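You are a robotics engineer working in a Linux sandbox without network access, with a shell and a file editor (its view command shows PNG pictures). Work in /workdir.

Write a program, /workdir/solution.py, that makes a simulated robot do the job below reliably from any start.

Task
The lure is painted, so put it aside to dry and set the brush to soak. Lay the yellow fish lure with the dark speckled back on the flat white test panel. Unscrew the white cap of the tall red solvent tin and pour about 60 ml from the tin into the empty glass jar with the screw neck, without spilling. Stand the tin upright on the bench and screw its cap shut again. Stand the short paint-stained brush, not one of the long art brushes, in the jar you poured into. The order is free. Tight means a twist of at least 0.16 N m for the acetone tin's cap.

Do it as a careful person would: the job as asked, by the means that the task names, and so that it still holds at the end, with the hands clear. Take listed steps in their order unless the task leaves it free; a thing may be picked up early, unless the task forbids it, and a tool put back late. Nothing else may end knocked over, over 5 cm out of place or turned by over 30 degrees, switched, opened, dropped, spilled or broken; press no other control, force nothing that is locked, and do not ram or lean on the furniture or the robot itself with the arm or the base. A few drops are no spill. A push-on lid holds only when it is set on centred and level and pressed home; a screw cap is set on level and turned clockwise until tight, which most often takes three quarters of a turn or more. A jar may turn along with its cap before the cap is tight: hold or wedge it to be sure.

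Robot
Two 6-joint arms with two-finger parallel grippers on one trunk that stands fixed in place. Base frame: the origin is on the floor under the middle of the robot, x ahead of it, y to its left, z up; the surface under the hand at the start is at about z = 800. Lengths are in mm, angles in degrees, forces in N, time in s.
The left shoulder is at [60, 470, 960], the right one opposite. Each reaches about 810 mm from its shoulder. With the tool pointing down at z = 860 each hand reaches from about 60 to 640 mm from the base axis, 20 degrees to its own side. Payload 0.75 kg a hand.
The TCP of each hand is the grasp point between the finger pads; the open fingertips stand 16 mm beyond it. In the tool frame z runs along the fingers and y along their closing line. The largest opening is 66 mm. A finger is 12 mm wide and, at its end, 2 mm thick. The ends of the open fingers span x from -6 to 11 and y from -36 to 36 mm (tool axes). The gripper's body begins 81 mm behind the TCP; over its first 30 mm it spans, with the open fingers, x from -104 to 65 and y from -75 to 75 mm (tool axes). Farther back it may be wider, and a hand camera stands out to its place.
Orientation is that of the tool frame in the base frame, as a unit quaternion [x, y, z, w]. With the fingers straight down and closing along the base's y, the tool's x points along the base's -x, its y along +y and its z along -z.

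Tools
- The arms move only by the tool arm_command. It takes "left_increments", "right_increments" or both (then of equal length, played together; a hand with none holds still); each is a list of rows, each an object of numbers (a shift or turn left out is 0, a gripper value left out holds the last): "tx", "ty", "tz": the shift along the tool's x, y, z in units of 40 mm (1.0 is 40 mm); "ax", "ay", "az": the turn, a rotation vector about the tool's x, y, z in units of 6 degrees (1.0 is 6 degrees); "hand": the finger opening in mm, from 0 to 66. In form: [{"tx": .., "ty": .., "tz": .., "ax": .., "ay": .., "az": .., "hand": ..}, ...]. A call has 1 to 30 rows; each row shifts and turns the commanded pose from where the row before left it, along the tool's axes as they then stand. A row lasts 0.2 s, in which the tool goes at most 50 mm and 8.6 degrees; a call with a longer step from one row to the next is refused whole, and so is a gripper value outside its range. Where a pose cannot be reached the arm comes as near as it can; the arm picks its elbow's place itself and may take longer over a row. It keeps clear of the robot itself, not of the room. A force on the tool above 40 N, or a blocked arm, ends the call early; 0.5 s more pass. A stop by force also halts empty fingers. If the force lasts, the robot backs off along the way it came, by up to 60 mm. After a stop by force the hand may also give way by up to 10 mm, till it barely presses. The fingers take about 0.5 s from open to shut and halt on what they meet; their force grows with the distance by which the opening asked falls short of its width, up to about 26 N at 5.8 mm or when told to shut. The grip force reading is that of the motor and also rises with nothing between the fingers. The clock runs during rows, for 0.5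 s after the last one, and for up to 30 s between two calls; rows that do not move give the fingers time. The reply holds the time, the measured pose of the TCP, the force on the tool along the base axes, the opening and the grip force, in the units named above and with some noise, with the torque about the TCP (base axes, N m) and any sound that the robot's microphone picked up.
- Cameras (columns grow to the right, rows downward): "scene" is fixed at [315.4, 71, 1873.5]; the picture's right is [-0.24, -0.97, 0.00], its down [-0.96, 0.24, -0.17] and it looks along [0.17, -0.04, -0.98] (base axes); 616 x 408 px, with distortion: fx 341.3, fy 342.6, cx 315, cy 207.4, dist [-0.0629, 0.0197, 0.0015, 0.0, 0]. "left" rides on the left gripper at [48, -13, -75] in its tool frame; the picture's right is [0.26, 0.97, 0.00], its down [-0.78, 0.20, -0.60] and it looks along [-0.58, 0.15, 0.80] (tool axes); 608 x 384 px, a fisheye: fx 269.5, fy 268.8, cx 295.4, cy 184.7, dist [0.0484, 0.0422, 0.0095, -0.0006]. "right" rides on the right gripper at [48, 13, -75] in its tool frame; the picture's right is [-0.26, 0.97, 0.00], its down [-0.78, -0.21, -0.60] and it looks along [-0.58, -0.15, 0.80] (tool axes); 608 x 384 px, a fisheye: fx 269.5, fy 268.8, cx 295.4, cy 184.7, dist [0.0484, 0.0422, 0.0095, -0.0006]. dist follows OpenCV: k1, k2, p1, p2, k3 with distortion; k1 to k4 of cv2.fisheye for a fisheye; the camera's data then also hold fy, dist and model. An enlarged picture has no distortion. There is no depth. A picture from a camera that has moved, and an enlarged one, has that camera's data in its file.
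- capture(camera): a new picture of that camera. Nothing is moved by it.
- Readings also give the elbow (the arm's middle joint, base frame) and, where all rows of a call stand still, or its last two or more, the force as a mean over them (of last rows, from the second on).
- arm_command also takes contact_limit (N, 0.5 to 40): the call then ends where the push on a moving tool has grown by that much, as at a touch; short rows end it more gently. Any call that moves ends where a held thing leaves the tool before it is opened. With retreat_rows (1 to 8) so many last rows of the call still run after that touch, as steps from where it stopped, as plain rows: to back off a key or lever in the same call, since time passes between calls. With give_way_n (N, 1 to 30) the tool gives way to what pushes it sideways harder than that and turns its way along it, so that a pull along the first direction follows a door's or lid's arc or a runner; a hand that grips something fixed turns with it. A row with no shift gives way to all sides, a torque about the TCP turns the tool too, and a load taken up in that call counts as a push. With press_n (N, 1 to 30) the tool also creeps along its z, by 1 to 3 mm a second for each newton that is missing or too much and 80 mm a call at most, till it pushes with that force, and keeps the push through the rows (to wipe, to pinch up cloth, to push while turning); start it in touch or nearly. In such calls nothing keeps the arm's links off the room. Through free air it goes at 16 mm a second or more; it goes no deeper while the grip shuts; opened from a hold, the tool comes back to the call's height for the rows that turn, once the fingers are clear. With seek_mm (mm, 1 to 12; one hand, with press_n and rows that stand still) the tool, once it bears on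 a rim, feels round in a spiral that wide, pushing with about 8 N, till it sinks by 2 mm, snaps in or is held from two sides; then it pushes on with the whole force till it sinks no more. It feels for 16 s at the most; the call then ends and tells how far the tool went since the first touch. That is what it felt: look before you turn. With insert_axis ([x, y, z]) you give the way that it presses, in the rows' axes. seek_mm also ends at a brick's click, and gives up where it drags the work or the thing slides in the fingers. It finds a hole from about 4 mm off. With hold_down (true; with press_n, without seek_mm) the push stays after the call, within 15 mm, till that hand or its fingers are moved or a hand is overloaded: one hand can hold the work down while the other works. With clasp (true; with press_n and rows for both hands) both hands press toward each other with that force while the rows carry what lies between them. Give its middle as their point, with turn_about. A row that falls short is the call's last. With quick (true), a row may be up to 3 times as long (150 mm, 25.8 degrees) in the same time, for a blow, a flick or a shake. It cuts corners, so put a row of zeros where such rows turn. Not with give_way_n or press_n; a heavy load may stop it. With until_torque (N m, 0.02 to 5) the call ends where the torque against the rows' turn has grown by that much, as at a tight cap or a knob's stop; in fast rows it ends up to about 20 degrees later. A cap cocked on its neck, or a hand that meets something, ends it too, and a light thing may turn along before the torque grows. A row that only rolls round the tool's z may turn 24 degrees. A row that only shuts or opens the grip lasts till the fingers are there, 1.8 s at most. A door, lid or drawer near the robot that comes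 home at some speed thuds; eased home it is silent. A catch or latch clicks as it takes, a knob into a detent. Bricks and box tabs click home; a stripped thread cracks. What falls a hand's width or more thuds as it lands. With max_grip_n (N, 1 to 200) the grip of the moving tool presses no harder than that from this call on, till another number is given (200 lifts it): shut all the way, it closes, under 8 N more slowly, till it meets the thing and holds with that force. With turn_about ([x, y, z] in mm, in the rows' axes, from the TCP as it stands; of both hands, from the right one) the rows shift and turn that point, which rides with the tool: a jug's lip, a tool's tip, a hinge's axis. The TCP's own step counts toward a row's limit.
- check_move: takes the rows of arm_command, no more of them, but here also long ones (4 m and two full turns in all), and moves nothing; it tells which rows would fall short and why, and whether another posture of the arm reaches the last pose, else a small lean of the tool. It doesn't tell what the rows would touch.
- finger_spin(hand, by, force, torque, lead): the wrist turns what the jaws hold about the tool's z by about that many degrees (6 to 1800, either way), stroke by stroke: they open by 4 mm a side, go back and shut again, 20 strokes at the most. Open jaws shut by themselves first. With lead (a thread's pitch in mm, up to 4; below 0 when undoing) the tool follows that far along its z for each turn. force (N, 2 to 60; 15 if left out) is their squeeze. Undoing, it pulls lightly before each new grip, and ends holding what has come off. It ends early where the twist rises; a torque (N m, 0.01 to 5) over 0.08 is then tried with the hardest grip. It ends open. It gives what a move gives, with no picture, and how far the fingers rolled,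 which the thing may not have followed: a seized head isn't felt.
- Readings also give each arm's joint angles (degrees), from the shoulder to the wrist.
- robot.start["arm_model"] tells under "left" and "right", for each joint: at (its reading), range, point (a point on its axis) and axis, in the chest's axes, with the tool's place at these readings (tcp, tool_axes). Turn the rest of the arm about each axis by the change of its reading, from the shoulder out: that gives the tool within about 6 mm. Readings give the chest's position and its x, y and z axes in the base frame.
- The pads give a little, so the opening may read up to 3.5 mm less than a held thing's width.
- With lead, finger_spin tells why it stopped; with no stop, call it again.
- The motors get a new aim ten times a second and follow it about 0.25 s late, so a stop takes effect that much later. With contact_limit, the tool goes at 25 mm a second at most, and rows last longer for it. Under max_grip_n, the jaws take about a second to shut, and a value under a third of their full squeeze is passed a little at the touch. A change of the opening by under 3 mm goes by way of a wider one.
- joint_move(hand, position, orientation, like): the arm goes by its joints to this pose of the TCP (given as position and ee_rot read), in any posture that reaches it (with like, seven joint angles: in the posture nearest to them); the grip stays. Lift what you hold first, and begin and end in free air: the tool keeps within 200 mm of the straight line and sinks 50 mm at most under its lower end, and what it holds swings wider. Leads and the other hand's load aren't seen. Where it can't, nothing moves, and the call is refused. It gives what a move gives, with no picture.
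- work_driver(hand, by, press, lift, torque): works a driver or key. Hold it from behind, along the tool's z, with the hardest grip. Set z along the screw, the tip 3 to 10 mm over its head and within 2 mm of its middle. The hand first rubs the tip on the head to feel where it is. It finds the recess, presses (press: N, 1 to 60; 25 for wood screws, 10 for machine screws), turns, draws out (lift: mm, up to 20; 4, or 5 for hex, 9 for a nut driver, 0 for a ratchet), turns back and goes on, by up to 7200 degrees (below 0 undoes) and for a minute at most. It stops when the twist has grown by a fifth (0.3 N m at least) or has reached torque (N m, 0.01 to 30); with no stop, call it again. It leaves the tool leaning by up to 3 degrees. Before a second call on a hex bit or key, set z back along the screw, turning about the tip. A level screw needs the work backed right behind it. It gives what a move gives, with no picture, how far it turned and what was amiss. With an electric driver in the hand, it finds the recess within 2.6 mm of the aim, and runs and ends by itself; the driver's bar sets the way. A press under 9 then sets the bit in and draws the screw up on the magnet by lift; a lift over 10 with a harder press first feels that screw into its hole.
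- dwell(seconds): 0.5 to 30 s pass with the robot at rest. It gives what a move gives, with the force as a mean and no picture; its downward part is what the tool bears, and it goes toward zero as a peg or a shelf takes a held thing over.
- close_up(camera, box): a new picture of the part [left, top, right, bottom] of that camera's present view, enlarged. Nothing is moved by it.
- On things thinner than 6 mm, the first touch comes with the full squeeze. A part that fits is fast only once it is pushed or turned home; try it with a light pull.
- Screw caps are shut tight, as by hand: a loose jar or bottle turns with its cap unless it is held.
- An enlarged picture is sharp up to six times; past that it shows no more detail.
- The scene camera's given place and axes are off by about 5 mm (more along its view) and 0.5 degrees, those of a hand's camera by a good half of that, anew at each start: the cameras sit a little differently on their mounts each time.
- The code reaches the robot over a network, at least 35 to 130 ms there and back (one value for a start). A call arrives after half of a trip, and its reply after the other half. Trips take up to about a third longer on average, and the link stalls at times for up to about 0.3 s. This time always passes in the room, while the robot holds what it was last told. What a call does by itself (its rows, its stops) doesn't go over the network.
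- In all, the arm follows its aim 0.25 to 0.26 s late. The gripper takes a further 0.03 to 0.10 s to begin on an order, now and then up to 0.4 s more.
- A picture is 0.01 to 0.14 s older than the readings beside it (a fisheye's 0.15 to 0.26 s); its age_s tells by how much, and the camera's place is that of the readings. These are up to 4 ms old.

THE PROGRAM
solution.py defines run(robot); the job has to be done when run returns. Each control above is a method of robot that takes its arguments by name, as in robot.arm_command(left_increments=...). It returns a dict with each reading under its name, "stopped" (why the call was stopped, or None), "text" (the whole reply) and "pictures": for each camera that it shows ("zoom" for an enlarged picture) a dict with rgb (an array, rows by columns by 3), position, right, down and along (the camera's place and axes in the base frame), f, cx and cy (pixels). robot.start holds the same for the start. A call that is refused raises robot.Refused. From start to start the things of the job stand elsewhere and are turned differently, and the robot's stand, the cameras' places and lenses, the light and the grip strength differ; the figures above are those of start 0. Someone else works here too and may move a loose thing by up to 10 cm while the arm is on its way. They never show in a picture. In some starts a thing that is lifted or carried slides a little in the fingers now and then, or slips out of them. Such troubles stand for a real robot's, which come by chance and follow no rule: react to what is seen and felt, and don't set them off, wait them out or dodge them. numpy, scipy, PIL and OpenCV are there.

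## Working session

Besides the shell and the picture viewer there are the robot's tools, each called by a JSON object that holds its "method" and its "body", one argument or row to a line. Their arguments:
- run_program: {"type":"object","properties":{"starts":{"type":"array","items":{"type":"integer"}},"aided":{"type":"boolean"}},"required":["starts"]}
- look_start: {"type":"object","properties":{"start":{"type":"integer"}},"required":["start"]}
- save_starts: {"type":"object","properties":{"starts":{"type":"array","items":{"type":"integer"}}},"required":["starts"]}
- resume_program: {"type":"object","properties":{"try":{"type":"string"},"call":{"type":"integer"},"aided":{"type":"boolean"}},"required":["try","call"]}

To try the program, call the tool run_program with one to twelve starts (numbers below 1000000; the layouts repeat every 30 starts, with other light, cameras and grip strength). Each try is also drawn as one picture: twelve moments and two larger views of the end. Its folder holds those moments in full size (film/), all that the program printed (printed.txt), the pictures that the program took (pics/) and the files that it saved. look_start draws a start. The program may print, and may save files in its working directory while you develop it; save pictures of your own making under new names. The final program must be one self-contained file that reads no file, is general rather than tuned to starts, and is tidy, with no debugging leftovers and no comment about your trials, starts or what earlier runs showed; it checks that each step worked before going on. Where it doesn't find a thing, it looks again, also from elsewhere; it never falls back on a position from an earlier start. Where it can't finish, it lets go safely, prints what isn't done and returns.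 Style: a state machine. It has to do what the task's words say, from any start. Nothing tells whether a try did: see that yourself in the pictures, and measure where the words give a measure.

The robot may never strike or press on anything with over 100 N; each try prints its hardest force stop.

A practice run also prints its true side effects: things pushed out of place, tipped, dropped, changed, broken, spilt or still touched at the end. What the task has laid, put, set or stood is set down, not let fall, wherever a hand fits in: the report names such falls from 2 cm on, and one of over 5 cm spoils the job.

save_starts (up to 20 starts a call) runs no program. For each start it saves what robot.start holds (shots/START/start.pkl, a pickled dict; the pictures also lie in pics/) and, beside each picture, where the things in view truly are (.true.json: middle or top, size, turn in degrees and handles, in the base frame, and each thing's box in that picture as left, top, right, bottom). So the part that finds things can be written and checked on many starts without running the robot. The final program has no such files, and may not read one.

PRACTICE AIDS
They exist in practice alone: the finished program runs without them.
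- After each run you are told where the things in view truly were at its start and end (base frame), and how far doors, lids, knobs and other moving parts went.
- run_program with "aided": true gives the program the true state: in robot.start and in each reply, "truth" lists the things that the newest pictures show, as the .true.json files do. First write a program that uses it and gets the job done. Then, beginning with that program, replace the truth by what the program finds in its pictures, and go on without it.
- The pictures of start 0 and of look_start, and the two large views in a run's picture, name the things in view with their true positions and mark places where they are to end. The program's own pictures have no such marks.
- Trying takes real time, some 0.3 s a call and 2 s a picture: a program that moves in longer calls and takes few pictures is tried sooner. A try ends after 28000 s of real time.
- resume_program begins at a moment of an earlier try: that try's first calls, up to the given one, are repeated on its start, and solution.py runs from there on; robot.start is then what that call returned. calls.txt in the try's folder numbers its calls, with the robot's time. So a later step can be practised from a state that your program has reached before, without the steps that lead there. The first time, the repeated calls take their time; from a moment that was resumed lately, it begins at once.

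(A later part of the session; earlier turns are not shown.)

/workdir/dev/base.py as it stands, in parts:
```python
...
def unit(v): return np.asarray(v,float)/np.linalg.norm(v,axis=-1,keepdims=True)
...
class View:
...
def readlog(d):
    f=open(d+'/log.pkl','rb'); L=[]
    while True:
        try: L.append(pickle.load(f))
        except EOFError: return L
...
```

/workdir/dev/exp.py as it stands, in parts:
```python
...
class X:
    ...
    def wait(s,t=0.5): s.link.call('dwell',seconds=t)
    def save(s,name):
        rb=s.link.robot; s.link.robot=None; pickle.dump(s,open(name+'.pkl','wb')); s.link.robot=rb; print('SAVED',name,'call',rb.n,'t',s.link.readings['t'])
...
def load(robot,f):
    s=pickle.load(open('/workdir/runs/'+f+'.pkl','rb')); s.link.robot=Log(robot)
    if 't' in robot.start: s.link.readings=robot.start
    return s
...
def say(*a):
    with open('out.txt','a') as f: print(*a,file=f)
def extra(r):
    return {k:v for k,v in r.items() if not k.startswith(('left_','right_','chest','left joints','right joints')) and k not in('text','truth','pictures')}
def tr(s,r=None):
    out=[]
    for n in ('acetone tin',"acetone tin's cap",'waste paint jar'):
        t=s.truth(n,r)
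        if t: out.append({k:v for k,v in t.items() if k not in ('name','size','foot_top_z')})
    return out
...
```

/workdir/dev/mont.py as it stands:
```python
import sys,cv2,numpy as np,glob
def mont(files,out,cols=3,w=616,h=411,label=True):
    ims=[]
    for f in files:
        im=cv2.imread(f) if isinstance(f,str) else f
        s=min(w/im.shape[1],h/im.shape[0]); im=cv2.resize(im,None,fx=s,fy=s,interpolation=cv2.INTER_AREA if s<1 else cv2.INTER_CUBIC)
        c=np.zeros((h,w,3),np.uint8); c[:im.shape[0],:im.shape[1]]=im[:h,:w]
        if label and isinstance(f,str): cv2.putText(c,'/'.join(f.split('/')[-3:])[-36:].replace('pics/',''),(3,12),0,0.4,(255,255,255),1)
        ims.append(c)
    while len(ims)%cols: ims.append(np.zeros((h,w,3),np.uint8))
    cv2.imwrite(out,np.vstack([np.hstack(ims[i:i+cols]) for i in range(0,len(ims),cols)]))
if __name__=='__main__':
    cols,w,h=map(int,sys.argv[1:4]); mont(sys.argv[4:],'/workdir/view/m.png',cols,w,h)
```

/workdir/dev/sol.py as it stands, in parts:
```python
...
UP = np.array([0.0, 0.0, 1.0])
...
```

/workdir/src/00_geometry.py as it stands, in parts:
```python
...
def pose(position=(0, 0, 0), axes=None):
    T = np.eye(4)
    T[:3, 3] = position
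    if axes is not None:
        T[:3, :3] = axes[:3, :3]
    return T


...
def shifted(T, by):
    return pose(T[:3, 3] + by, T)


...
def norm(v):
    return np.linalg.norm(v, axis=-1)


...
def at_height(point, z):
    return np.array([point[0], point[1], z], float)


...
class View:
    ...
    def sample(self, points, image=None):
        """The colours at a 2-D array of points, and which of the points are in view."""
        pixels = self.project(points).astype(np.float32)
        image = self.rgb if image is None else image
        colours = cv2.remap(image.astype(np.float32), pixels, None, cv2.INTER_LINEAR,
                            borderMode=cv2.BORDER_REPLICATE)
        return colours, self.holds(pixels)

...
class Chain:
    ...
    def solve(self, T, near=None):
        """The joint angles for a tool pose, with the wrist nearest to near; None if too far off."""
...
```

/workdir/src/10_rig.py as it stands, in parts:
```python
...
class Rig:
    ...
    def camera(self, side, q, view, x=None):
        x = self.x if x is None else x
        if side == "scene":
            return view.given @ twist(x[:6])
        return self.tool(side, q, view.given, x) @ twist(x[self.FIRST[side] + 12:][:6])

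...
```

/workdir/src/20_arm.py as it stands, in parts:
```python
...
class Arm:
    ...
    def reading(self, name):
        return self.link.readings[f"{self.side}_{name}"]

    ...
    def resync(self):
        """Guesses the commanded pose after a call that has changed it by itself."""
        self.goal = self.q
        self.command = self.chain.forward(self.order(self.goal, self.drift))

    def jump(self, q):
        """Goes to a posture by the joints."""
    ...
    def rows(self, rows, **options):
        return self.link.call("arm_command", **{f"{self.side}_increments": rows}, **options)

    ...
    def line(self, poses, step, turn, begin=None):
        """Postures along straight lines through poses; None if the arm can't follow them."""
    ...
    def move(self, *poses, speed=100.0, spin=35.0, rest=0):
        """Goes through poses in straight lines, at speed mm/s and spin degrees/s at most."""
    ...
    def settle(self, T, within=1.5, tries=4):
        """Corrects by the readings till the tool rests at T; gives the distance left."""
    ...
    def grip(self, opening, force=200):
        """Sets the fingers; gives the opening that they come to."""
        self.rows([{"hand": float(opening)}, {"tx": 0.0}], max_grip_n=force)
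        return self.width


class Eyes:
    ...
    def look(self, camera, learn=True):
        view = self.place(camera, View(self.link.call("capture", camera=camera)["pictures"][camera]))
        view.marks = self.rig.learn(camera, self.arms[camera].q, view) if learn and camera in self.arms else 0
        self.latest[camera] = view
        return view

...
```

```bash
cd /workdir && cat dev/exp.py dev/build.py dev/common.py; sed -n 1,80p dev/base.py; cat solution.py
```

```text
import sys; sys.path.insert(0,'/workdir/dev')
from sol import *
from base import Log, readlog
import pickle, time
np.set_printoptions(precision=1,suppress=True,linewidth=200)
def box(p,r,z0=None,z1=None):
    return np.array([[p[0]+a,p[1]+b,z] for a in (-r,r) for b in (-r,r) for z in ((p[2]-r,p[2]+r) if z0 is None else (z0,z1))])
class X:
    def __init__(s,robot):
        s.link=Link(Log(robot)); st=robot.start
        s.rig=Rig({k:Chain(st['arm_model'][k],np.array(st['chest position'])) for k in ('left','right')})
        s.arms={k:Arm(s.link,s.rig,k) for k in ('left','right')}; s.L,s.R=s.arms['left'],s.arms['right']; s.eyes=Eyes(s.link,s.rig,s.arms)
    def truth(s,n,r=None):
        for t in (r or s.link.readings).get('truth',[]):
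            if t['name']==n: return t
    def park(s,A): A.jump(A.solve(pose([230,560*np.sign(A.chain.shoulder[1]),1110],aim(0,90))))
    def wait(s,t=0.5): s.link.call('dwell',seconds=t)
    def save(s,name):
        rb=s.link.robot; s.link.robot=None; pickle.dump(s,open(name+'.pkl','wb')); s.link.robot=rb; print('SAVED',name,'call',rb.n,'t',s.link.readings['t'])
    def calib(s):
        s.park(s.L); s.park(s.R)
        views=[s.eyes.look('scene')]
        for x in (380,640):
            for y in (-380,-125,125,380):
                views.append(s.eyes.zoom('scene',box([x,y],130,800,800)))
        s.views=[v for v in views if v]; s.rig.map=BenchMap(s.views)
        for A,g in ((s.L,1),(s.R,-1)):
            for x,y,z,dy,pitch,roll in [(400,250,1040,0,85,0),(400,100,1060,0,60,160),(400,50,1080,0,25,90),(400,100,1060,35,50,100),(400,100,1060,-35,50,-100)]:
                y*=g; yaw=bearing([x-60,y-470*g])+dy
                A.jump(A.solve(pose([x,y,z],aim(yaw,pitch,roll)))); s.wait()
                t0=time.process_time(); v=s.eyes.look(A.side); i=s.rig.FIRST[A.side]
                print(A.side,v.marks,'%.1fs'%(time.process_time()-t0),s.rig.x[:6],s.rig.x[i:i+6],s.rig.x[i+6:i+12].round(2).tolist(),s.rig.x[i+12:i+18],'lag',A.q-A.goal)
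            s.park(A)
def load(robot,f):
    s=pickle.load(open('/workdir/runs/'+f+'.pkl','rb')); s.link.robot=Log(robot)
    if 't' in robot.start: s.link.readings=robot.start
    return s
def qcircle(v,c,r,kind,span=14):
    c=np.array(c,float)
    for sp in (span,span/2,3,2):
        d=heading(np.arange(0,360,5.)); t=np.arange(-sp,sp+.01,.2)
        P=c+d[:,None]*(r+t)[None,:,None]; g=blur(np.log(v.sample(P)[0].sum(-1)+20),1.5)
        e=-np.gradient(g,axis=1) if kind=='disc' else np.gradient(np.gradient(blur(g,2),axis=1),axis=1)
        Q=P[np.arange(len(d)),e.argmax(1)]
        x=least_squares(lambda x:np.r_[norm(Q[:,:2]-x[:2])-x[2],[(x[2]-r)*.3]*10],np.r_[c[:2],r],loss='cauchy',f_scale=sp/8).x; c[:2]=x[:2]
    return c,x[2]
def say(*a):
    with open('out.txt','a') as f: print(*a,file=f)
def extra(r):
    return {k:v for k,v in r.items() if not k.startswith(('left_','right_','chest','left joints','right joints')) and k not in('text','truth','pictures')}
def tr(s,r=None):
    out=[]
    for n in ('acetone tin',"acetone tin's cap",'waste paint jar'):
        t=s.truth(n,r)
        if t: out.append({k:v for k,v in t.items() if k not in ('name','size','foot_top_z')})
    return out
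def st(A): return '%s p %s z %s w %.1f F %s M %s'%(A.side,A.T[:3,3],A.T[:3,2].round(3).tolist(),A.width,A.reading('contact_force'),A.reading('moment'))
import glob,sys
src='\n\n'.join(open(f).read() for f in sorted(glob.glob('/workdir/src/*.py')))
open('/workdir/dev/sol.py','w').write(src)
if 'final' in sys.argv: open('/workdir/solution.py','w').write(src)
import pickle, json, glob, numpy as np, cv2
def load(i):
    s=pickle.load(open(f'/workdir/shots/{i}/start.pkl','rb'))
    T={}
    for c in ('left','right','scene'):
        for t in json.load(open(f'/workdir/shots/{i}/pics/000_{c}.true.json'))['things']:
            k=t['name']
            if k in ('plastic mixing cup',): k+=str(t['centre'])
            T[k]=t
    return s,T
import numpy as np, cv2, pickle, time
from scipy.spatial.transform import Rotation as Rot
BENCH=800.0
def rot(v): return cv2.Rodrigues(np.radians(np.asarray(v,float)))[0]
def rotvec(R): return np.degrees(Rot.from_matrix(R).as_rotvec())
def pose(p,R=None):
    T=np.eye(4); T[:3,3]=p
    if R is not None: T[:3,:3]=R
    return T
def inv(T): return pose(-T[:3,:3].T@T[:3,3],T[:3,:3].T)
def unit(v): return np.asarray(v,float)/np.linalg.norm(v,axis=-1,keepdims=True)
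LEVEL=np.array([[0,0,1.],[0,1,0],[-1,0,0]])
def aim(yaw,pitch,roll=0): return rot([0,0,yaw])@rot([0,pitch,0])@rot([roll,0,0])@LEVEL
class Chain:
    def __init__(s,side):
        s.S=np.array([60,470. if side=='left' else -470,960]); s.sg=-1 if side=='left' else 1
        s.a,s.b,s.c,s.off=305.9,300.0,199.7,11.23
    def fk(s,q):
        q1,q2,q3,q4,q5,q6=q; g=s.sg
        R=rot([0,0,g*q1]); e=s.S+R@rot([0,q2+s.off,0])@[0,0,s.a]
        R=R@rot([0,q2+q3,0]); w=e+R[:,0]*s.b
        R=R@rot([g*q4,0,0])@rot([0,q5,0])@rot([g*q6,0,0])@LEVEL
        return pose(w+R[:,2]*s.c,R)
    def ik(s,T):
        w=T[:3,3]-T[:3,2]*s.c-s.S; d=np.linalg.norm(w); g=s.sg
        if d>=s.a+s.b: return []
        yaw=np.degrees(np.arctan2(w[1],w[0])); el=np.degrees(np.arcsin(w[2]/d))
        A=np.degrees(np.arccos((s.a**2+d*d-s.b**2)/(2*s.a*d))); B=np.degrees(np.arccos((s.b**2+d*d-s.a**2)/(2*s.b*d)))
        q2=90-el-A-s.off; dip=B-el
        M=(rot([0,0,yaw])@rot([0,dip,0])).T@T[:3,:3]@LEVEL.T
        out=[]
        for k in (1,-1):
            q5=k*np.degrees(np.arccos(np.clip(M[0,0],-1,1))); q4=np.degrees(np.arctan2(k*M[1,0],-k*M[2,0])); q6=np.degrees(np.arctan2(k*M[0,1],k*M[0,2]))
            out.append(np.array([g*yaw,q2,dip+90-q2,g*q4,q5,g*q6]))
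        return out
def _fk(s,q):
        q1,q2,q3,q4,q5,q6=q; g=s.sg
        R=rot([0,0,g*q1]); e=s.S+R@rot([0,q2+s.off,0])@[0,0,s.a]
        R=R@rot([0,q2+q3-90,0]); w=e+R[:,0]*s.b
        R=R@rot([g*q4,0,0])@rot([0,q5,0])@rot([g*q6,0,0])@LEVEL
        return pose(w+R[:,2]*s.c,R)
Chain.fk=_fk
def q6(r,side): return np.delete(np.array(r[side+'_joint angles'],float),2)
def rpose(r,side): return pose(r[side+'_position'],Rot.from_quat(r[side+'_ee_rot']).as_matrix())
class View:
    def __init__(s,p):
        s.rgb=p.get('rgb'); s.T=pose(p['position'],Rot.from_matrix(np.column_stack([p['right'],p['down'],p['along']])).as_matrix())
        s.f=np.array([p['f'],p.get('fy',p['f'])]); s.c=np.array([p['cx'],p['cy']]); s.k=np.array(p.get('dist',[0]*5),float); s.fish=p.get('model')=='fisheye'
    def pix(s,d):
        d=np.asarray(d,float); k=s.k
        if s.fish:
            r=np.hypot(d[...,0],d[...,1])+1e-9; t=np.arctan2(r,d[...,2]); t2=t*t
            xy=d[...,:2]*(t*(1+t2*(k[0]+t2*(k[1]+t2*(k[2]+t2*k[3]))))/r)[...,None]
        else:
            x,y=d[...,0]/d[...,2],d[...,1]/d[...,2]; r2=x*x+y*y; g=1+r2*(k[0]+r2*(k[1]+r2*k[4]))
            xy=np.stack([x*g+2*k[2]*x*y+k[3]*(r2+2*x*x),y*g+k[2]*(r2+2*y*y)+2*k[3]*x*y],-1)
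        return xy*s.f+s.c
    def project(s,P,T=None):
        T=s.T if T is None else T
        return s.pix((np.asarray(P,float)-T[:3,3])@T[:3,:3])
    def local(s,uv):
        uv=np.asarray(uv,float); n=((uv-s.c)/s.f).reshape(-1,1,2)
        xy=cv2.fisheye.undistortPoints(n,np.eye(3),s.k[:4]) if s.fish else cv2.undistortPoints(n,np.eye(3),s.k)
        xy=xy.reshape(uv.shape); return unit(np.concatenate([xy,np.ones(uv.shape[:-1]+(1,))],-1))
    def rays(s,uv): return s.local(uv)@s.T[:3,:3].T
    def onplane(s,uv,z):
        d=s.rays(uv); return s.T[:3,3]+d*((z-s.T[2,3])/d[...,2])[...,None]
class Log:
    """Records every call and reply."""
    def __init__(s,robot):
        s.r=robot; s.start=robot.start; s.Refused=robot.Refused; s.f=open('log.pkl','wb'); s.last=robot.start; s.note=None; s.n=0
        pickle.dump(('start',{},robot.start,None),s.f)
    def __getattr__(s,n):
        def call(**k):
            r=getattr(s.r,n)(**k); s.n+=1
            if 't' in r: s.last=r
            pickle.dump((n,k,r,s.note),s.f); s.f.flush(); s.note=None
            return r
        return call
def readlog(d):
import sys; sys.path.insert(0,'/workdir/dev')
from exp import *
def run(robot):
    s=load(robot,'008_start17/c'); L,R=s.L,s.R
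    yaw0=bearing(s.G[:3,2]); s.hold=inverse(pose(at_height(s.tin,800),rot([0,0,yaw0])))@s.G
    L.move(shifted(L.T,[-30,80,20]))
    R.load=2.5
    def P(th,yaw=55):
        Rm=rot([0,0,yaw])@rot([th,0,0]); out=heading(yaw-90)
        t=np.radians(th); lip=s.jar-8*out+UP*(10+29*np.cos(t)+13*np.sin(t)+max(0,22-29*np.sin(t)+13*np.cos(t))/np.tan(t))
        return pose(lip-Rm@[0,-13,172],Rm)@s.hold
    R.move(shifted(R.T,UP*25)); U=pose(at_height(s.jar-100*heading(55-90),825),rot([0,0,55]))@s.hold
    R.move(U); R.move(P(40),spin=20); R.settle(P(40),2)
    q=L.solve(pose([400,160,930],aim(-75,22))); say(L.goal,q); L.follow(np.linspace(L.goal,np.r_[L.goal[:5],0],12)[1:]); L.follow(np.linspace(L.goal,q,25)[1:]); say(L.q); L.move(pose([415,120,900],aim(-80,22)),rest=2); say(L.q,s.eyes.look('left').marks)
    s.eyes.look('scene')
    s.eyes.zoom('left',box(s.jar,50,795,960)); s.eyes.zoom('left',box(s.jar,40,795,840));s.wait()
    s.save('d')
    for th in range(44,93,4):
        R.move(P(th),spin=5,rest=6); say(th,angle((R.T@inverse(s.hold))[:3,2],UP).round(1),gap(R.T,P(th))[0].round(1),tr(s)[::2],extra(s.link.readings))
        s.eyes.zoom('left',box(s.jar,50,795,960))
    s.eyes.zoom('left',box(s.jar,40,795,840)); s.eyes.zoom('scene',box(s.jar,50,795,960)); s.eyes.look('right')
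    R.move(P(70),P(40),U,spin=20)
```

```bash
cd /workdir && cat runs/010_start17/out.txt | cut -c1-400; ls runs/010_start17 runs/010_start17/pics; tail -35 runs/010_start17/calls.txt | cut -c1-160; cat shots/17/pics/000_scene.true.json | head -c 5000
```

```text
[ 41.    5.3  88.    2.8  87.6 152.1] [ 24.2  13.8 126.6 -73.6 -49.4  41.8]
[ 24.1  13.9 126.7 -73.4 -49.   41.5]
[ 27.4  24.  117.1 -74.6 -50.6  40.7] 11
44 44.4 4.4 [{'centre': [365.0, -88.0, 896.0], 'yaw': -14.0, 'tilt': 45}, {'centre': [431.0, -133.0, 850.0], 'yaw': -85.0, 'tilt': 0}] {'stopped': None, 't': 134.6}
48 48.4 3.8 [{'centre': [363.0, -86.0, 897.0], 'yaw': -12.0, 'tilt': 49}, {'centre': [431.0, -133.0, 850.0], 'yaw': -85.0, 'tilt': 0}] {'stopped': None, 't': 137.4}
52 52.1 4.3 [{'centre': [360.0, -84.0, 898.0], 'yaw': -11.0, 'tilt': 53}, {'centre': [431.0, -133.0, 850.0], 'yaw': -85.0, 'tilt': 0}] {'stopped': None, 't': 140.3}
56 56.3 2.3 [{'centre': [358.0, -82.0, 903.0], 'yaw': -8.0, 'tilt': 57}, {'centre': [431.0, -133.0, 850.0], 'yaw': -85.0, 'tilt': 0}] {'stopped': None, 't': 143.2}
60 60.3 2.4 [{'centre': [356.0, -81.0, 907.0], 'yaw': -5.0, 'tilt': 61}, {'centre': [431.0, -133.0, 850.0], 'yaw': -85.0, 'tilt': 0}] {'stopped': None, 't': 146.0}
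64 63.9 1.8 [{'centre': [354.0, -79.0, 910.0], 'yaw': -2.0, 'tilt': 64}, {'centre': [431.0, -133.0, 850.0], 'yaw': -85.0, 'tilt': 0}] {'stopped': None, 't': 148.9}
68 68.3 3.2 [{'centre': [353.0, -78.0, 916.0], 'yaw': 3.0, 'tilt': 69}, {'centre': [431.0, -133.0, 850.0], 'yaw': -85.0, 'tilt': 0}] {'stopped': None, 't': 151.7}
72 72.1 2.9 [{'centre': [351.0, -77.0, 918.0], 'yaw': 9.0, 'tilt': 72}, {'centre': [431.0, -133.0, 850.0], 'yaw': -85.0, 'tilt': 0}] {'stopped': None, 't': 154.6}
76 76.0 3.8 [{'centre': [349.0, -76.0, 923.0], 'yaw': 16.0, 'tilt': 76}, {'centre': [431.0, -133.0, 850.0], 'yaw': -85.0, 'tilt': 0}] {'stopped': None, 't': 157.4}
80 80.1 3.5 [{'centre': [349.0, -76.0, 927.0], 'yaw': 26.0, 'tilt': 81}, {'centre': [431.0, -133.0, 850.0], 'yaw': -85.0, 'tilt': 0}] {'stopped': None, 't': 160.2}
84 84.3 3.6 [{'centre': [349.0, -76.0, 931.0], 'yaw': 38.0, 'tilt': 85}, {'centre': [431.0, -133.0, 850.0], 'yaw': -85.0, 'tilt': 0}] {'stopped': None, 't': 163.3}
88 88.3 2.6 [{'centre': [350.0, -77.0, 936.0], 'yaw': 52.0, 'tilt': 89}, {'centre': [431.0, -133.0, 850.0], 'yaw': -85.0, 'tilt': 0}] {'stopped': None, 't': 166.2}
92 92.3 3.1 [{'centre': [352.0, -78.0, 941.0], 'yaw': 66.0, 'tilt': 93}, {'centre': [431.0, -133.0, 850.0], 'yaw': -85.0, 'tilt': 0}] {'stopped': None, 't': 169.0}
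runs/010_start17:
calls.txt
d.pkl
film
film.png
log.pkl
out.txt
pics
printed.txt
solution.py

runs/010_start17/pics:
130_left.json
130_left.png
131_scene.json
131_scene.png
132_zoom.json
132_zoom.png
133_zoom.json
133_zoom.png
136_zoom.json
136_zoom.png
138_zoom.json
138_zoom.png
141_zoom.json
141_zoom.png
143_zoom.json
143_zoom.png
145_zoom.json
145_zoom.png
148_zoom.json
148_zoom.png
150_zoom.json
150_zoom.png
152_zoom.json
152_zoom.png
155_zoom.json
155_zoom.png
157_zoom.json
157_zoom.png
159_zoom.json
159_zoom.png
162_zoom.json
162_zoom.png
164_zoom.json
164_zoom.png
165_zoom.json
165_zoom.png
166_zoom.json
166_zoom.png
167_right.json
167_right.png
104 130.4 s capture
105 130.8 s capture
106 130.8 s close_up
107 130.9 s close_up
108 132.0 s dwell
109 134.6 s arm_command
110 134.7 s close_up
111 137.4 s arm_command
112 137.5 s close_up
113 140.3 s arm_command
114 140.4 s close_up
115 143.2 s arm_command
116 143.2 s close_up
117 146.0 s arm_command
118 146.1 s close_up
119 148.9 s arm_command
120 148.9 s close_up
121 151.7 s arm_command
122 151.8 s close_up
123 154.6 s arm_command
124 154.6 s close_up
125 157.4 s arm_command
126 157.4 s close_up
127 160.2 s arm_command
128 160.3 s close_up
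129 163.3 s arm_command
130 163.4 s close_up
131 166.2 s arm_command
132 166.2 s close_up
133 169.0 s arm_command
134 169.1 s close_up
135 169.2 s close_up
136 169.2 s close_up
137 169.3 s capture
138 175.4 s arm_command
{"time_s": 0.0, "things": [{"name": "yellow zander lure", "centre": [511.0, 289.0, 810.0], "size": [176.0, 46.0, 21.0], "yaw": -95.0, "tilt": 2, "foot_top_z": [796.0, 823.0], "box": [350, 256, 406, 287]}, {"name": "white test panel", "centre": [676.0, 282.0, 802.0], "size": [101.0, 76.0, 4.0], "yaw": -21.0, "tilt": 0, "foot_top_z": [800.0, 804.0], "box": [331, 302, 376, 350]}, {"name": "acetone tin", "centre": [373.0, 134.0, 886.0], "size": [52.0, 52.0, 172.0], "yaw": -12.0, "tilt": 0, "foot_top_z": [800.0, 972.0], "box": [336, 183, 358, 218]}, {"name": "waste paint jar", "centre": [431.0, -133.0, 850.0], "size": [72.0, 72.0, 100.0], "yaw": -85.0, "tilt": 0, "foot_top_z": [800.0, 900.0], "box": [241, 171, 269, 204]}, {"name": "painting bench top", "top": [745.0, 300.0, 800.0], "size": [1940.0, 890.0], "yaw": -90.0}, {"name": "stained paint brush", "centre": [391.0, -34.0, 803.0], "size": [117.0, 9.0, 6.0], "yaw": -33.0, "tilt": 0, "foot_top_z": [800.0, 806.0], "box": [275, 184, 307, 205]}, {"name": "acetone tin's cap", "centre": [373.0, 134.0, 965.0], "size": [31.0, 31.0, 19.0], "yaw": -12.0, "tilt": 0, "foot_top_z": [956.0, 975.0], "box": [343, 182, 355, 196]}, {"name": "china pot of red paint", "centre": [590.0, -40.0, 815.0], "size": [44.0, 44.0, 30.0], "yaw": -90.0, "tilt": 0, "foot_top_z": [800.0, 830.0], "box": [253, 242, 269, 259]}, {"name": "plastic mixing cup", "centre": [585.0, 65.0, 821.0], "size": [44.0, 42.0, 42.0], "yaw": -90.0, "tilt": 0, "foot_top_z": [800.0, 842.0], "box": [286, 254, 302, 269]}]}
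```

View /workdir/start0/pics/000_scene.png

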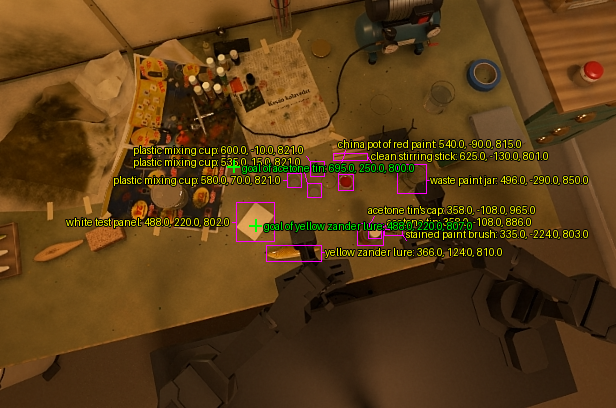

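```bash
cd /workdir && sed -n 80,100p dev/base.py; cat > dev/lev0.py <<'E'
from exp import *
s=pickle.load(open('/workdir/runs/010_start17/d.pkl','rb'))
L=readlog('/workdir/runs/010_start17')
q=s.L.q; ims=[]
print(s.jar)
for i,(n,k,r,_) in enumerate(L):
    if n=='close_up' and k['camera']=='left':
        v=View(r['pictures']['zoom']); v.T=s.rig.camera('left',q,v)
        d=unit(at_height(s.jar-v.eye,0)); e=np.cross(d,UP)
        u,z=np.meshgrid(np.arange(-50,50,.2),np.arange(900,780,-.2))
        P=at_height(s.jar,0)+u[...,None]*e+z[...,None]*UP
        im=v.sample(P)[0].astype(np.uint8).copy()
        for zz in range(790,900,10): cv2.line(im,(0,int((900-zz)*5)),(12,int((900-zz)*5)),(255,0,0)); cv2.putText(im,str(zz),(14,int((900-zz)*5)+4),0,.35,(255,0,0))
        ims.append(im); print(i,k['box'],v.eye,norm((s.jar-v.eye)[:2]))
sel=[ims[j] for j in (1,-5,-4,-3,-2,-1)]
cv2.imwrite('/workdir/view/m.png',np.vstack([np.hstack(sel[:3]),np.hstack(sel[3:])])[...,::-1])
E
cd dev && python3 lev0.py
```

```text
def readlog(d):
    f=open(d+'/log.pkl','rb'); L=[]
    while True:
        try: L.append(pickle.load(f))
        except EOFError: return L
def between(A,B,u): return pose(A[:3,3]+(B[:3,3]-A[:3,3])*u,A[:3,:3]@rot(rotvec(A[:3,:3].T@B[:3,:3])*u))
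class Arm:
    def __init__(s,robot,side):
        s.robot,s.side,s.ch=robot,side,Chain(side); s.cmd=rpose(robot.start,side)
    @property
    def q(s): return q6(s.robot.last,s.side)
    @property
    def T(s): return rpose(s.robot.last,s.side)
    def get(s,k): return s.robot.last.get(s.side+'_'+k)
    def jump(s,T,q=None):
        if q is None: q=min(s.ch.ik(T),key=lambda q:abs(q[3]))
        s.robot.note={'side':s.side,'cmd':T}
        r=s.robot.joint_move(hand=s.side,position=T[:3,3].tolist(),orientation=Rot.from_matrix(T[:3,:3]).as_quat().tolist(),like=np.insert(q,2,0).tolist())
        s.cmd=T.copy()
        if r['stopped']: print('STOP',r['stopped'])
        return r
[ 427.8 -131.8  900. ]
11 [201, 11, 326, 182] [387.5 201.8 888.1] 336.02140302875677
12 [230, 16, 315, 81] [387.5 201.8 888.1] 336.0217609188909
15 [201, 11, 326, 182] [387.9 201.1 888.6] 335.28468546070263
17 [201, 11, 326, 182] [388.2 200.7 888.8] 334.85596582749776
19 [201, 11, 326, 182] [388.5 200.4 888.7] 334.52860805377566
21 [201, 11, 326, 182] [388.7 200.1 888.7] 334.20993523210416
23 [201, 11, 326, 182] [388.7 200.  888.6] 334.1122674160452
25 [201, 11, 326, 182] [388.7 199.9 888.5] 334.01464410751004
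27 [201, 11, 326, 182] [388.6 199.8 888.3] 333.9278335505728
29 [201, 11, 326, 182] [388.6 199.7 888.2] 333.8291081664365
31 [201, 11, 326, 182] [388.6 199.6 888.1] 333.73027509794025
33 [201, 11, 326, 182] [388.6 199.6 887.9] 333.7314447372956
35 [201, 11, 326, 182] [388.6 199.6 887.8] 333.73174358647697
37 [201, 11, 326, 182] [388.6 199.7 887.6] 333.8323019828026
39 [201, 11, 326, 182] [388.6 199.6 887.5] 333.7331448521062
40 [230, 16, 315, 81] [388.6 199.6 887.5] 333.7331795200245
```

View /workdir/view/m.png

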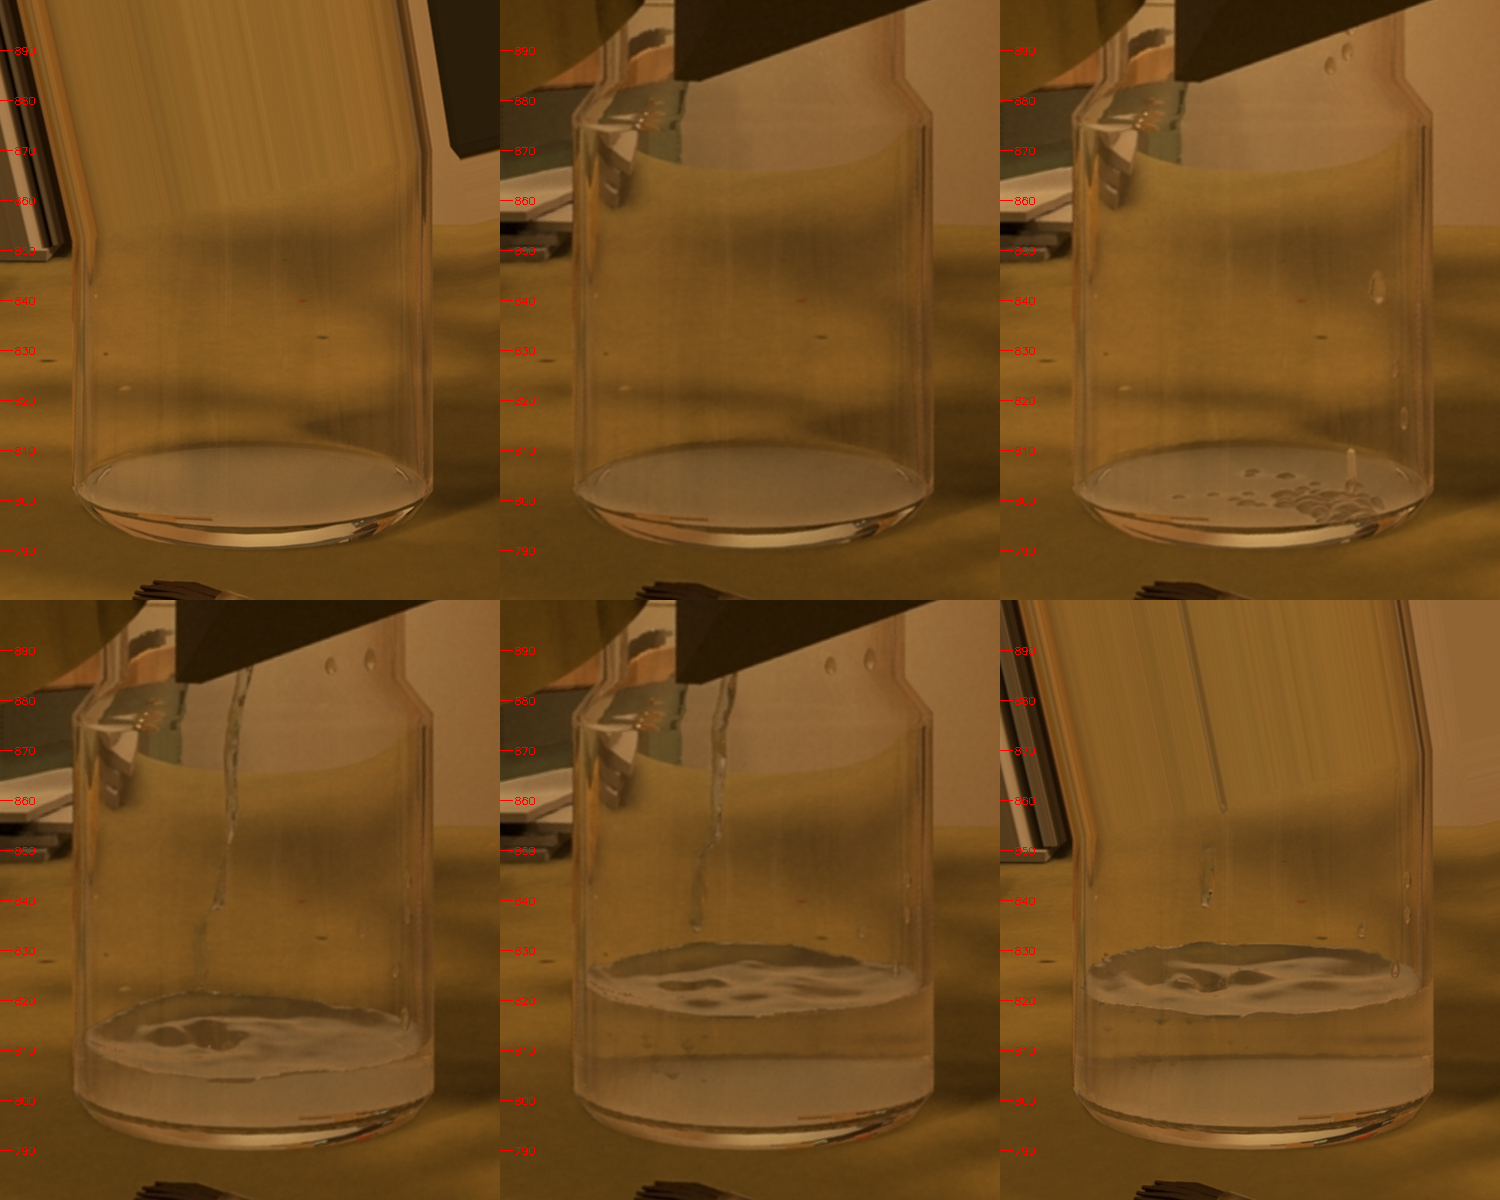

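```bash
cd /workdir
cat runs/008_start17/solution.py; cut -c1-420 runs/008_start17/out.txt; cat runs/007_start17/solution.py; ls runs/008_start17/pics
```

```text
import sys; sys.path.insert(0,'/workdir/dev')
from exp import *
def run(robot):
    s=load(robot,'007_start17/b'); L,R=s.L,s.R
    def roll(by,step=20,**k):
        n=int(np.ceil(abs(by)/step)); r=L.rows([{'az':by/n/6}]*n,**k); L.command=L.command@pose(axes=rot([0,0,by])); L.goal=L.goal+np.r_[0,0,0,0,0,-by]; return r
    def rep(n): say(n,L.T[:3,3],L.q[5],L.width,L.reading('contact_force'),L.reading('moment')[2],R.T[:3,3],[(t['centre'],t['yaw'],t['tilt']) for t in tr(s)[:2]],extra(s.link.readings))
    roll(160); rep('wound'); L.grip(0); rep('grip')
    s.eyes.look('left'); s.eyes.zoom('left',box(s.tin,28))
    for stroke in range(3):
        z0=L.T[2,3]
        for i in range(8):
            roll(-40); rep('undo')
            if i==0: L.move(shifted(L.T,UP*5)); rep('pull')
        L.move(shifted(L.T,UP*8)); rep('pull2')
        t=tr(s)
        if t[1]['centre'][2]-t[0]['centre'][2]>88: break
        L.grip(42); roll(320); L.move(pose(s.C[:3,3]+UP*2,L.T)); L.grip(0); rep('grip')
    else: return
    L.move(shifted(L.T,UP*30),rest=2); rep('off')
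    s.eyes.look('left'); s.eyes.zoom('left',box(s.tin,35)); s.eyes.look('right')
    s.wait(); s.save('c')
wound [370.1 133.6 973.9] -159.0 66.0 [-9.0, 8.7, -2.0] -0.01 [368.  132.5 887.2] [([372.0, 133.0, 888.0], -12.0, 0), ([372.0, 133.0, 967.0], -12.0, 0)] {'stopped': None, 't': 76.3}
grip [370.3 133.5 974. ] -159.3 29.8 [-4.2, 3.1, 1.6] 0.03 [367.9 132.4 887.2] [([372.0, 133.0, 888.0], -12.0, 1), ([373.0, 135.0, 967.0], -12.0, 1)] {'stopped': None, 't': 77.6}
undo [370.2 134.3 974.9] -120.1 29.8 [-5.4, 6.6, 0.3] -0.03 [368.4 132.3 886.7] [([373.0, 133.0, 887.0], -12.0, 1), ([373.0, 134.0, 967.0], 27.0, 1)] {'stopped': None, 't': 79.2}
pull [369.2 134.7 976.2] -120.1 29.8 [-14.9, 14.2, -10.1] 0.07 [367.3 132.9 887.8] [([371.0, 134.0, 889.0], -12.0, 1), ([372.0, 135.0, 969.0], 27.0, 1)] {'stopped': None, 't': 79.9}
undo [369.7 134.5 977.1] -81.4 29.8 [-9.2, 8.1, -4.8] -0.06 [368.  132.6 888.5] [([372.0, 133.0, 889.0], -12.0, 1), ([373.0, 134.0, 969.0], 66.0, 1)] {'stopped': None, 't': 80.9}
undo [369.7 134.  977.2] -41.3 29.8 [-2.7, 3.2, 1.6] -0.06 [369.1 132.1 888.4] [([373.0, 133.0, 889.0], -12.0, 0), ([373.0, 133.0, 970.0], 106.0, 0)] {'stopped': None, 't': 81.9}
undo [369.5 133.1 977.7] -1.4 29.8 [-10.1, 8.5, -4.6] -0.08 [369.4 131.8 888.2] [([373.0, 132.0, 889.0], -12.0, 0), ([374.0, 133.0, 970.0], 146.0, 0)] {'stopped': None, 't': 82.9}
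undo [369.5 132.  978.3] 38.8 29.8 [0.0, -1.0, 2.6] -0.07 [369.4 131.8 888.1] [([373.0, 132.0, 889.0], -12.0, 1), ([374.0, 132.0, 970.0], -174.0, 1)] {'stopped': None, 't': 83.8}
undo [369.2 131.6 978.5] 78.7 29.8 [-8.4, 7.2, -4.5] -0.01 [368.4 132.1 888. ] [([373.0, 133.0, 889.0], -12.0, 1), ([374.0, 132.0, 971.0], -134.0, 1)] {'stopped': None, 't': 84.8}
undo [369.6 131.8 978.6] 118.7 29.8 [-8.1, 6.8, -4.1] -0.02 [367.9 132.4 887.9] [([372.0, 133.0, 889.0], -12.0, 1), ([374.0, 133.0, 971.0], -94.0, 2)] {'stopped': None, 't': 85.8}
undo [370.5 132.2 978.9] 158.5 29.8 [0.5, -2.8, 3.1] -0.06 [367.7 132.4 887.7] [([372.0, 133.0, 888.0], -12.0, 2), ([374.0, 134.0, 971.0], -54.0, 2)] {'stopped': None, 't': 86.7}
pull2 [370.2 132.8 982.2] 158.6 29.8 [-15.7, 15.3, -10.8] 0.11 [367.1 132.9 891.2] [([371.0, 134.0, 892.0], -12.0, 1), ([374.0, 134.0, 975.0], -54.0, 2)] {'stopped': None, 't': 87.5}
grip [370.5 133.2 974.5] -160.9 29.3 [5.2, -5.4, 8.9] -0.06 [367.5 132.9 891.8] [([372.0, 134.0, 892.0], -12.0, 1), ([373.0, 134.0, 975.0], -54.0, 1)] {'stopped': None, 't': 95.4}
undo [371.  133.7 974.1] -121.7 29.1 [5.4, -5.4, 8.5] -0.05 [367.9 132.5 891. ] [([372.0, 133.0, 891.0], -12.0, 1), ([373.0, 134.0, 975.0], -14.0, 1)] {'stopped': None, 't': 96.4}
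pull [370.5 133.7 975.2] -121.5 29.1 [-15.8, 15.4, -10.3] 0.07 [367.5 132.8 892. ] [([372.0, 134.0, 892.0], -12.0, 1), ([373.0, 134.0, 976.0], -14.0, 1)] {'stopped': None, 't': 97.3}
undo [370.9 133.9 975.9] -82.8 29.1 [-10.7, 10.9, -6.7] -0.02 [367.9 132.7 892.4] [([372.0, 134.0, 893.0], -12.0, 1), ([374.0, 133.0, 977.0], 25.0, 2)] {'stopped': None, 't': 98.3}
undo [371.1 133.7 976.9] -42.8 29.1 [-13.5, 13.3, -8.4] -0.05 [368.3 132.6 892.9] [([373.0, 133.0, 893.0], -12.0, 2), ([375.0, 132.0, 977.0], 65.0, 2)] {'stopped': None, 't': 99.3}
undo [370.5 133.2 977.5] -2.6 29.1 [-11.2, 11.6, -3.9] -0.03 [369.6 132.  892.7] [([374.0, 133.0, 893.0], -12.0, 1), ([376.0, 132.0, 978.0], 105.0, 3)] {'stopped': None, 't': 100.2}
undo [370.4 132.6 977.6] 37.5 29.1 [-7.2, 7.8, -3.1] -0.01 [370.1 131.8 892.7] [([374.0, 132.0, 893.0], -12.0, 1), ([376.0, 132.0, 978.0], 145.0, 3)] {'stopped': None, 't': 101.2}
undo [370.3 132.1 977.6] 77.1 29.1 [-3.7, 1.2, 0.9] -0.08 [369.9 131.8 892.6] [([374.0, 133.0, 893.0], -12.0, 1), ([376.0, 133.0, 978.0], -175.0, 3)] {'stopped': None, 't': 102.2}
undo [370.5 131.8 977.7] 117.5 29.1 [-1.7, 0.5, 1.1] -0.03 [369.2 132.2 892.7] [([373.0, 133.0, 893.0], -12.0, 1), ([375.0, 134.0, 978.0], -135.0, 3)] {'stopped': None, 't': 103.2}
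undo [371.  132.2 977.7] 157.3 29.1 [-3.9, 2.6, -0.7] 0.01 [368.5 132.4 892.7] [([373.0, 133.0, 893.0], -12.0, 1), ([374.0, 135.0, 978.0], -95.0, 3)] {'stopped': None, 't': 104.1}
pull2 [370.4 132.4 982.9] 157.3 29.1 [-12.7, 13.6, -7.1] 0.03 [368.4 132.5 892.8] [([373.0, 133.0, 893.0], -12.0, 1), ([374.0, 135.0, 983.0], -95.0, 3)] {'stopped': None, 't': 104.9}
off [ 369.8  132.3 1014.8] 157.2 29.1 [-1.9, 2.4, -9.4] 0.05 [368.3 132.6 893. ] [([373.0, 133.0, 894.0], -12.0, 1), ([373.0, 135.0, 1015.0], -95.0, 4)] {'stopped': None, 't': 106.5}
import sys; sys.path.insert(0,'/workdir/dev')
from exp import *
def run(robot):
    s=load(robot,'006_start17/a'); L,R=s.L,s.R
    G=pose(at_height(s.tin,885),aim(bearing(s.tin-R.chain.shoulder),8)); back=-70*unit(at_height(G[:3,2],0))
    R.jump(R.solve(shifted(G,back+UP*110))); R.move(shifted(G,back),rest=2); say(st(R),G[:3,3]+back, R.q); say(s.eyes.look('right').marks)
    R.move(G,speed=50); say(st(R),R.settle(G)); say(R.grip(0)); say(st(R)); s.G=G
    s.eyes.look('right')
    C=pose(at_height(s.tin,974),aim(bearing(s.tin-L.chain.shoulder),90)); s.C=C
    L.jump(L.solve(shifted(C,UP*55))); s.wait(); say(st(L),L.q,s.eyes.look('left').marks)
    z=s.eyes.zoom('left',box(s.tin,28)); say(qcircle(z,s.tin,15.4,'disc',8),s.tin)
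    L.move(C,speed=40); say(L.settle(C),st(L)); say(tr(s))
    s.save('b')
    r=s.link.call('finger_spin',hand='left',by=-900,force=30,lead=-3); say(extra(r),st(L),st(R),tr(s),L.q)
    s.eyes.look('right');s.eyes.look('left')
    s.wait(); say(tr(s))
    s.save('c')
080_left.json
080_left.png
081_zoom.json
081_zoom.png
112_left.json
112_left.png
113_zoom.json
113_zoom.png
114_right.json
114_right.png
```

```bash
cd /workdir && python3 dev/mont.py 3 608 500 runs/008_start17/pics/{080_left,081_zoom,112_left,113_zoom,114_right}.png runs/010_start17/pics/167_right.png
```

```text
(no output)
```

View /workdir/view/m.png

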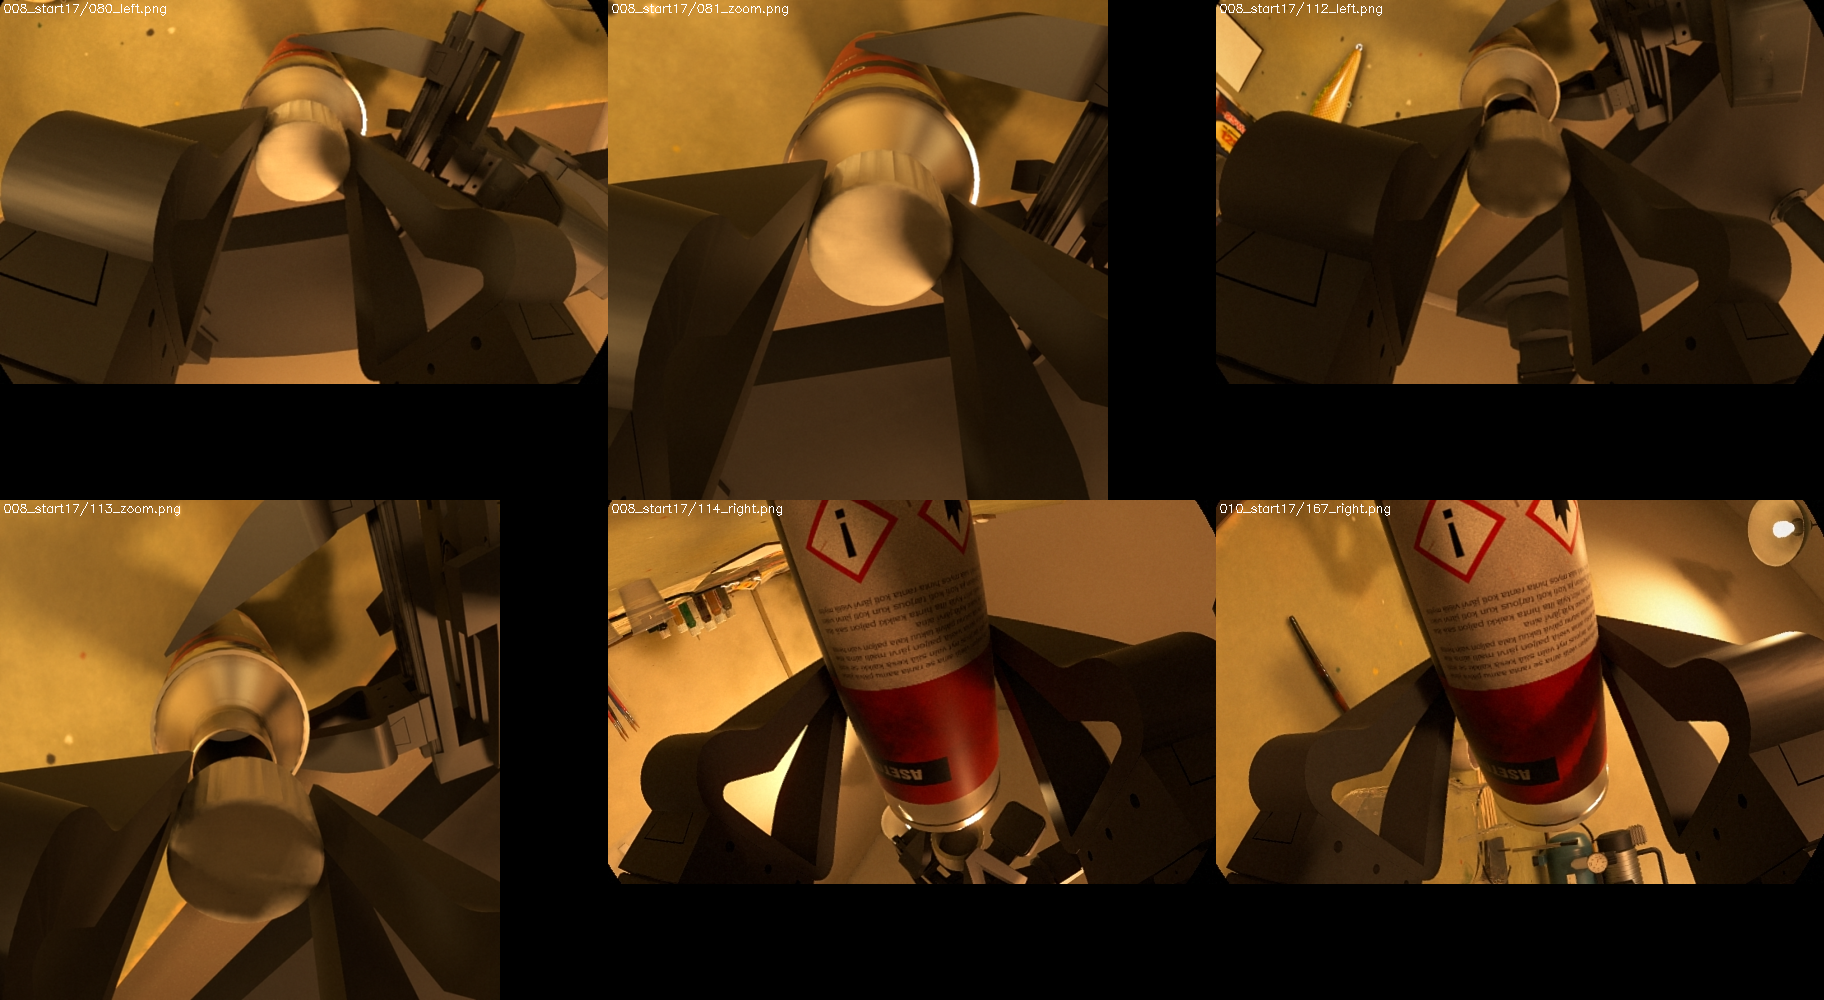

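```bash
cd /workdir && cat > solution.py <<'E'
import sys; sys.path.insert(0,'/workdir/dev')
from exp import *
def run(robot):
    s=load(robot,'008_start17/c'); L,R=s.L,s.R
    def roll(by,step=20,**k):
        n=int(np.ceil(abs(by)/step)); r=L.rows([{'az':by/n/6}]*n,**k); L.resync(); return r
    def rep(n): say(n,L.T[:3,3],L.q[5],L.width,L.reading('contact_force'),L.reading('moment')[2],R.T[:3,3],[(t['centre'],t['yaw'],t['tilt']) for t in tr(s)[:2]],extra(s.link.readings))
    R.move(shifted(s.G,-UP*5)); rep('down')
    T0=L.T
    def above(off):
        t=tr(s); d=np.array(t[0]['centre'])-t[1]['centre']+off
        T=pose(at_height(L.T[:3,3]+d,1000),T0); L.jump(L.solve(T,L.q)); L.settle(T,.8); rep('above %s'%off); return T
    for off in ([0,0,0],[3,0,0],[0,-6,0]):
        T=above(np.array(off))
        for i in range(3):
            L.rows([{'tx':0.}]*5,press_n=4); rep(' press')
        if off[1]:
            r=L.rows([{'tx':0.}]*10,press_n=8,seek_mm=7); rep(' seek'); say(r['text'][:400])
        L.rows([{'tz':-.25}]*4); L.resync(); rep(' up')
    above(np.zeros(3))
    r=L.rows([{'tx':0.}]*10,press_n=8,seek_mm=5); rep(' seek'); say(r['text'][:400])
    s.save('e')
    for stroke in range(3):
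        for i in range(4):
            r=roll(80,10,press_n=5,until_torque=0.3); rep('on')
            if r['stopped']: break
        if r['stopped']: break
        L.rows([{'tz':-.2}]); rep('ease');L.grip(44); rep('open'); roll(-320); L.move(pose(s.C[:3,3]+UP*1,L.T)); L.grip(0); rep('grip')
    s.wait(); rep('wait'); L.grip(50); rep('open')
    s.eyes.look('left')
E
```

```text
(no output)
```

{"method": "resume_program", "body": {
  "try": "008_start17",
  "call": 95,
  "aided": true
}}

```text
start 17: the program ran to its end; ended at 158 s after 28 calls; force stops 0; side effects: acetone is still touched; picture: runs/011_start17/film.png
truly, at the start (base frame, mm): yellow zander lure middle [511.0, 289.0, 810.0], turned -95.0 degrees; white test panel middle [676.0, 282.0, 802.0], turned -21.0 degrees; acetone tin middle [373.0, 134.0, 886.0], turned -12.0 degrees; waste paint jar middle [431.0, -133.0, 850.0], turned -85.0 degrees; painting bench top top [745.0, 300.0, 800.0], turned -90.0 degrees; stained paint brush middle [391.0, -34.0, 803.0], turned -33.0 degrees; acetone tin's cap middle [373.0, 134.0, 965.0], turned -12.0 degrees; china pot of red paint middle [590.0, -40.0, 815.0], turned -90.0 degrees; plastic mixing cup middle [585.0, 65.0, 821.0], turned -90.0 degrees
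truly, at the end (base frame, mm): yellow zander lure middle [511.0, 289.0, 810.0], turned -95.0 degrees; white test panel middle [676.0, 282.0, 802.0], turned -21.0 degrees; acetone tin middle [378.0, 134.0, 886.0], turned -13.0 degrees; waste paint jar middle [431.0, -133.0, 850.0], turned -85.0 degrees; painting bench top top [745.0, 300.0, 800.0], turned -90.0 degrees; stained paint brush middle [391.0, -34.0, 803.0], turned -33.0 degrees; acetone tin's cap middle [378.0, 134.0, 970.0], turned -167.0 degrees; plastic mixing cup middle [585.0, 65.0, 821.0], turned -90.0 degrees; plastic mixing cup middle [630.0, 120.0, 821.0], turned -90.0 degrees; china pot of red paint middle [590.0, -40.0, 815.0], turned -90.0 degrees; plastic mixing cup middle [650.0, 40.0, 821.0], turned -90.0 degrees; clean stirring stick middle [675.0, -80.0, 801.0], turned -94.0 degrees; clean stirring stick middle [691.0, -82.0, 801.0], turned -91.0 degrees; clean stirring stick middle [707.0, -84.0, 801.0], turned -88.0 degrees; clean stirring stick middle [723.0, -86.0, 801.0], turned -85.0 degrees
SAVED e call 24 t 152.3
```

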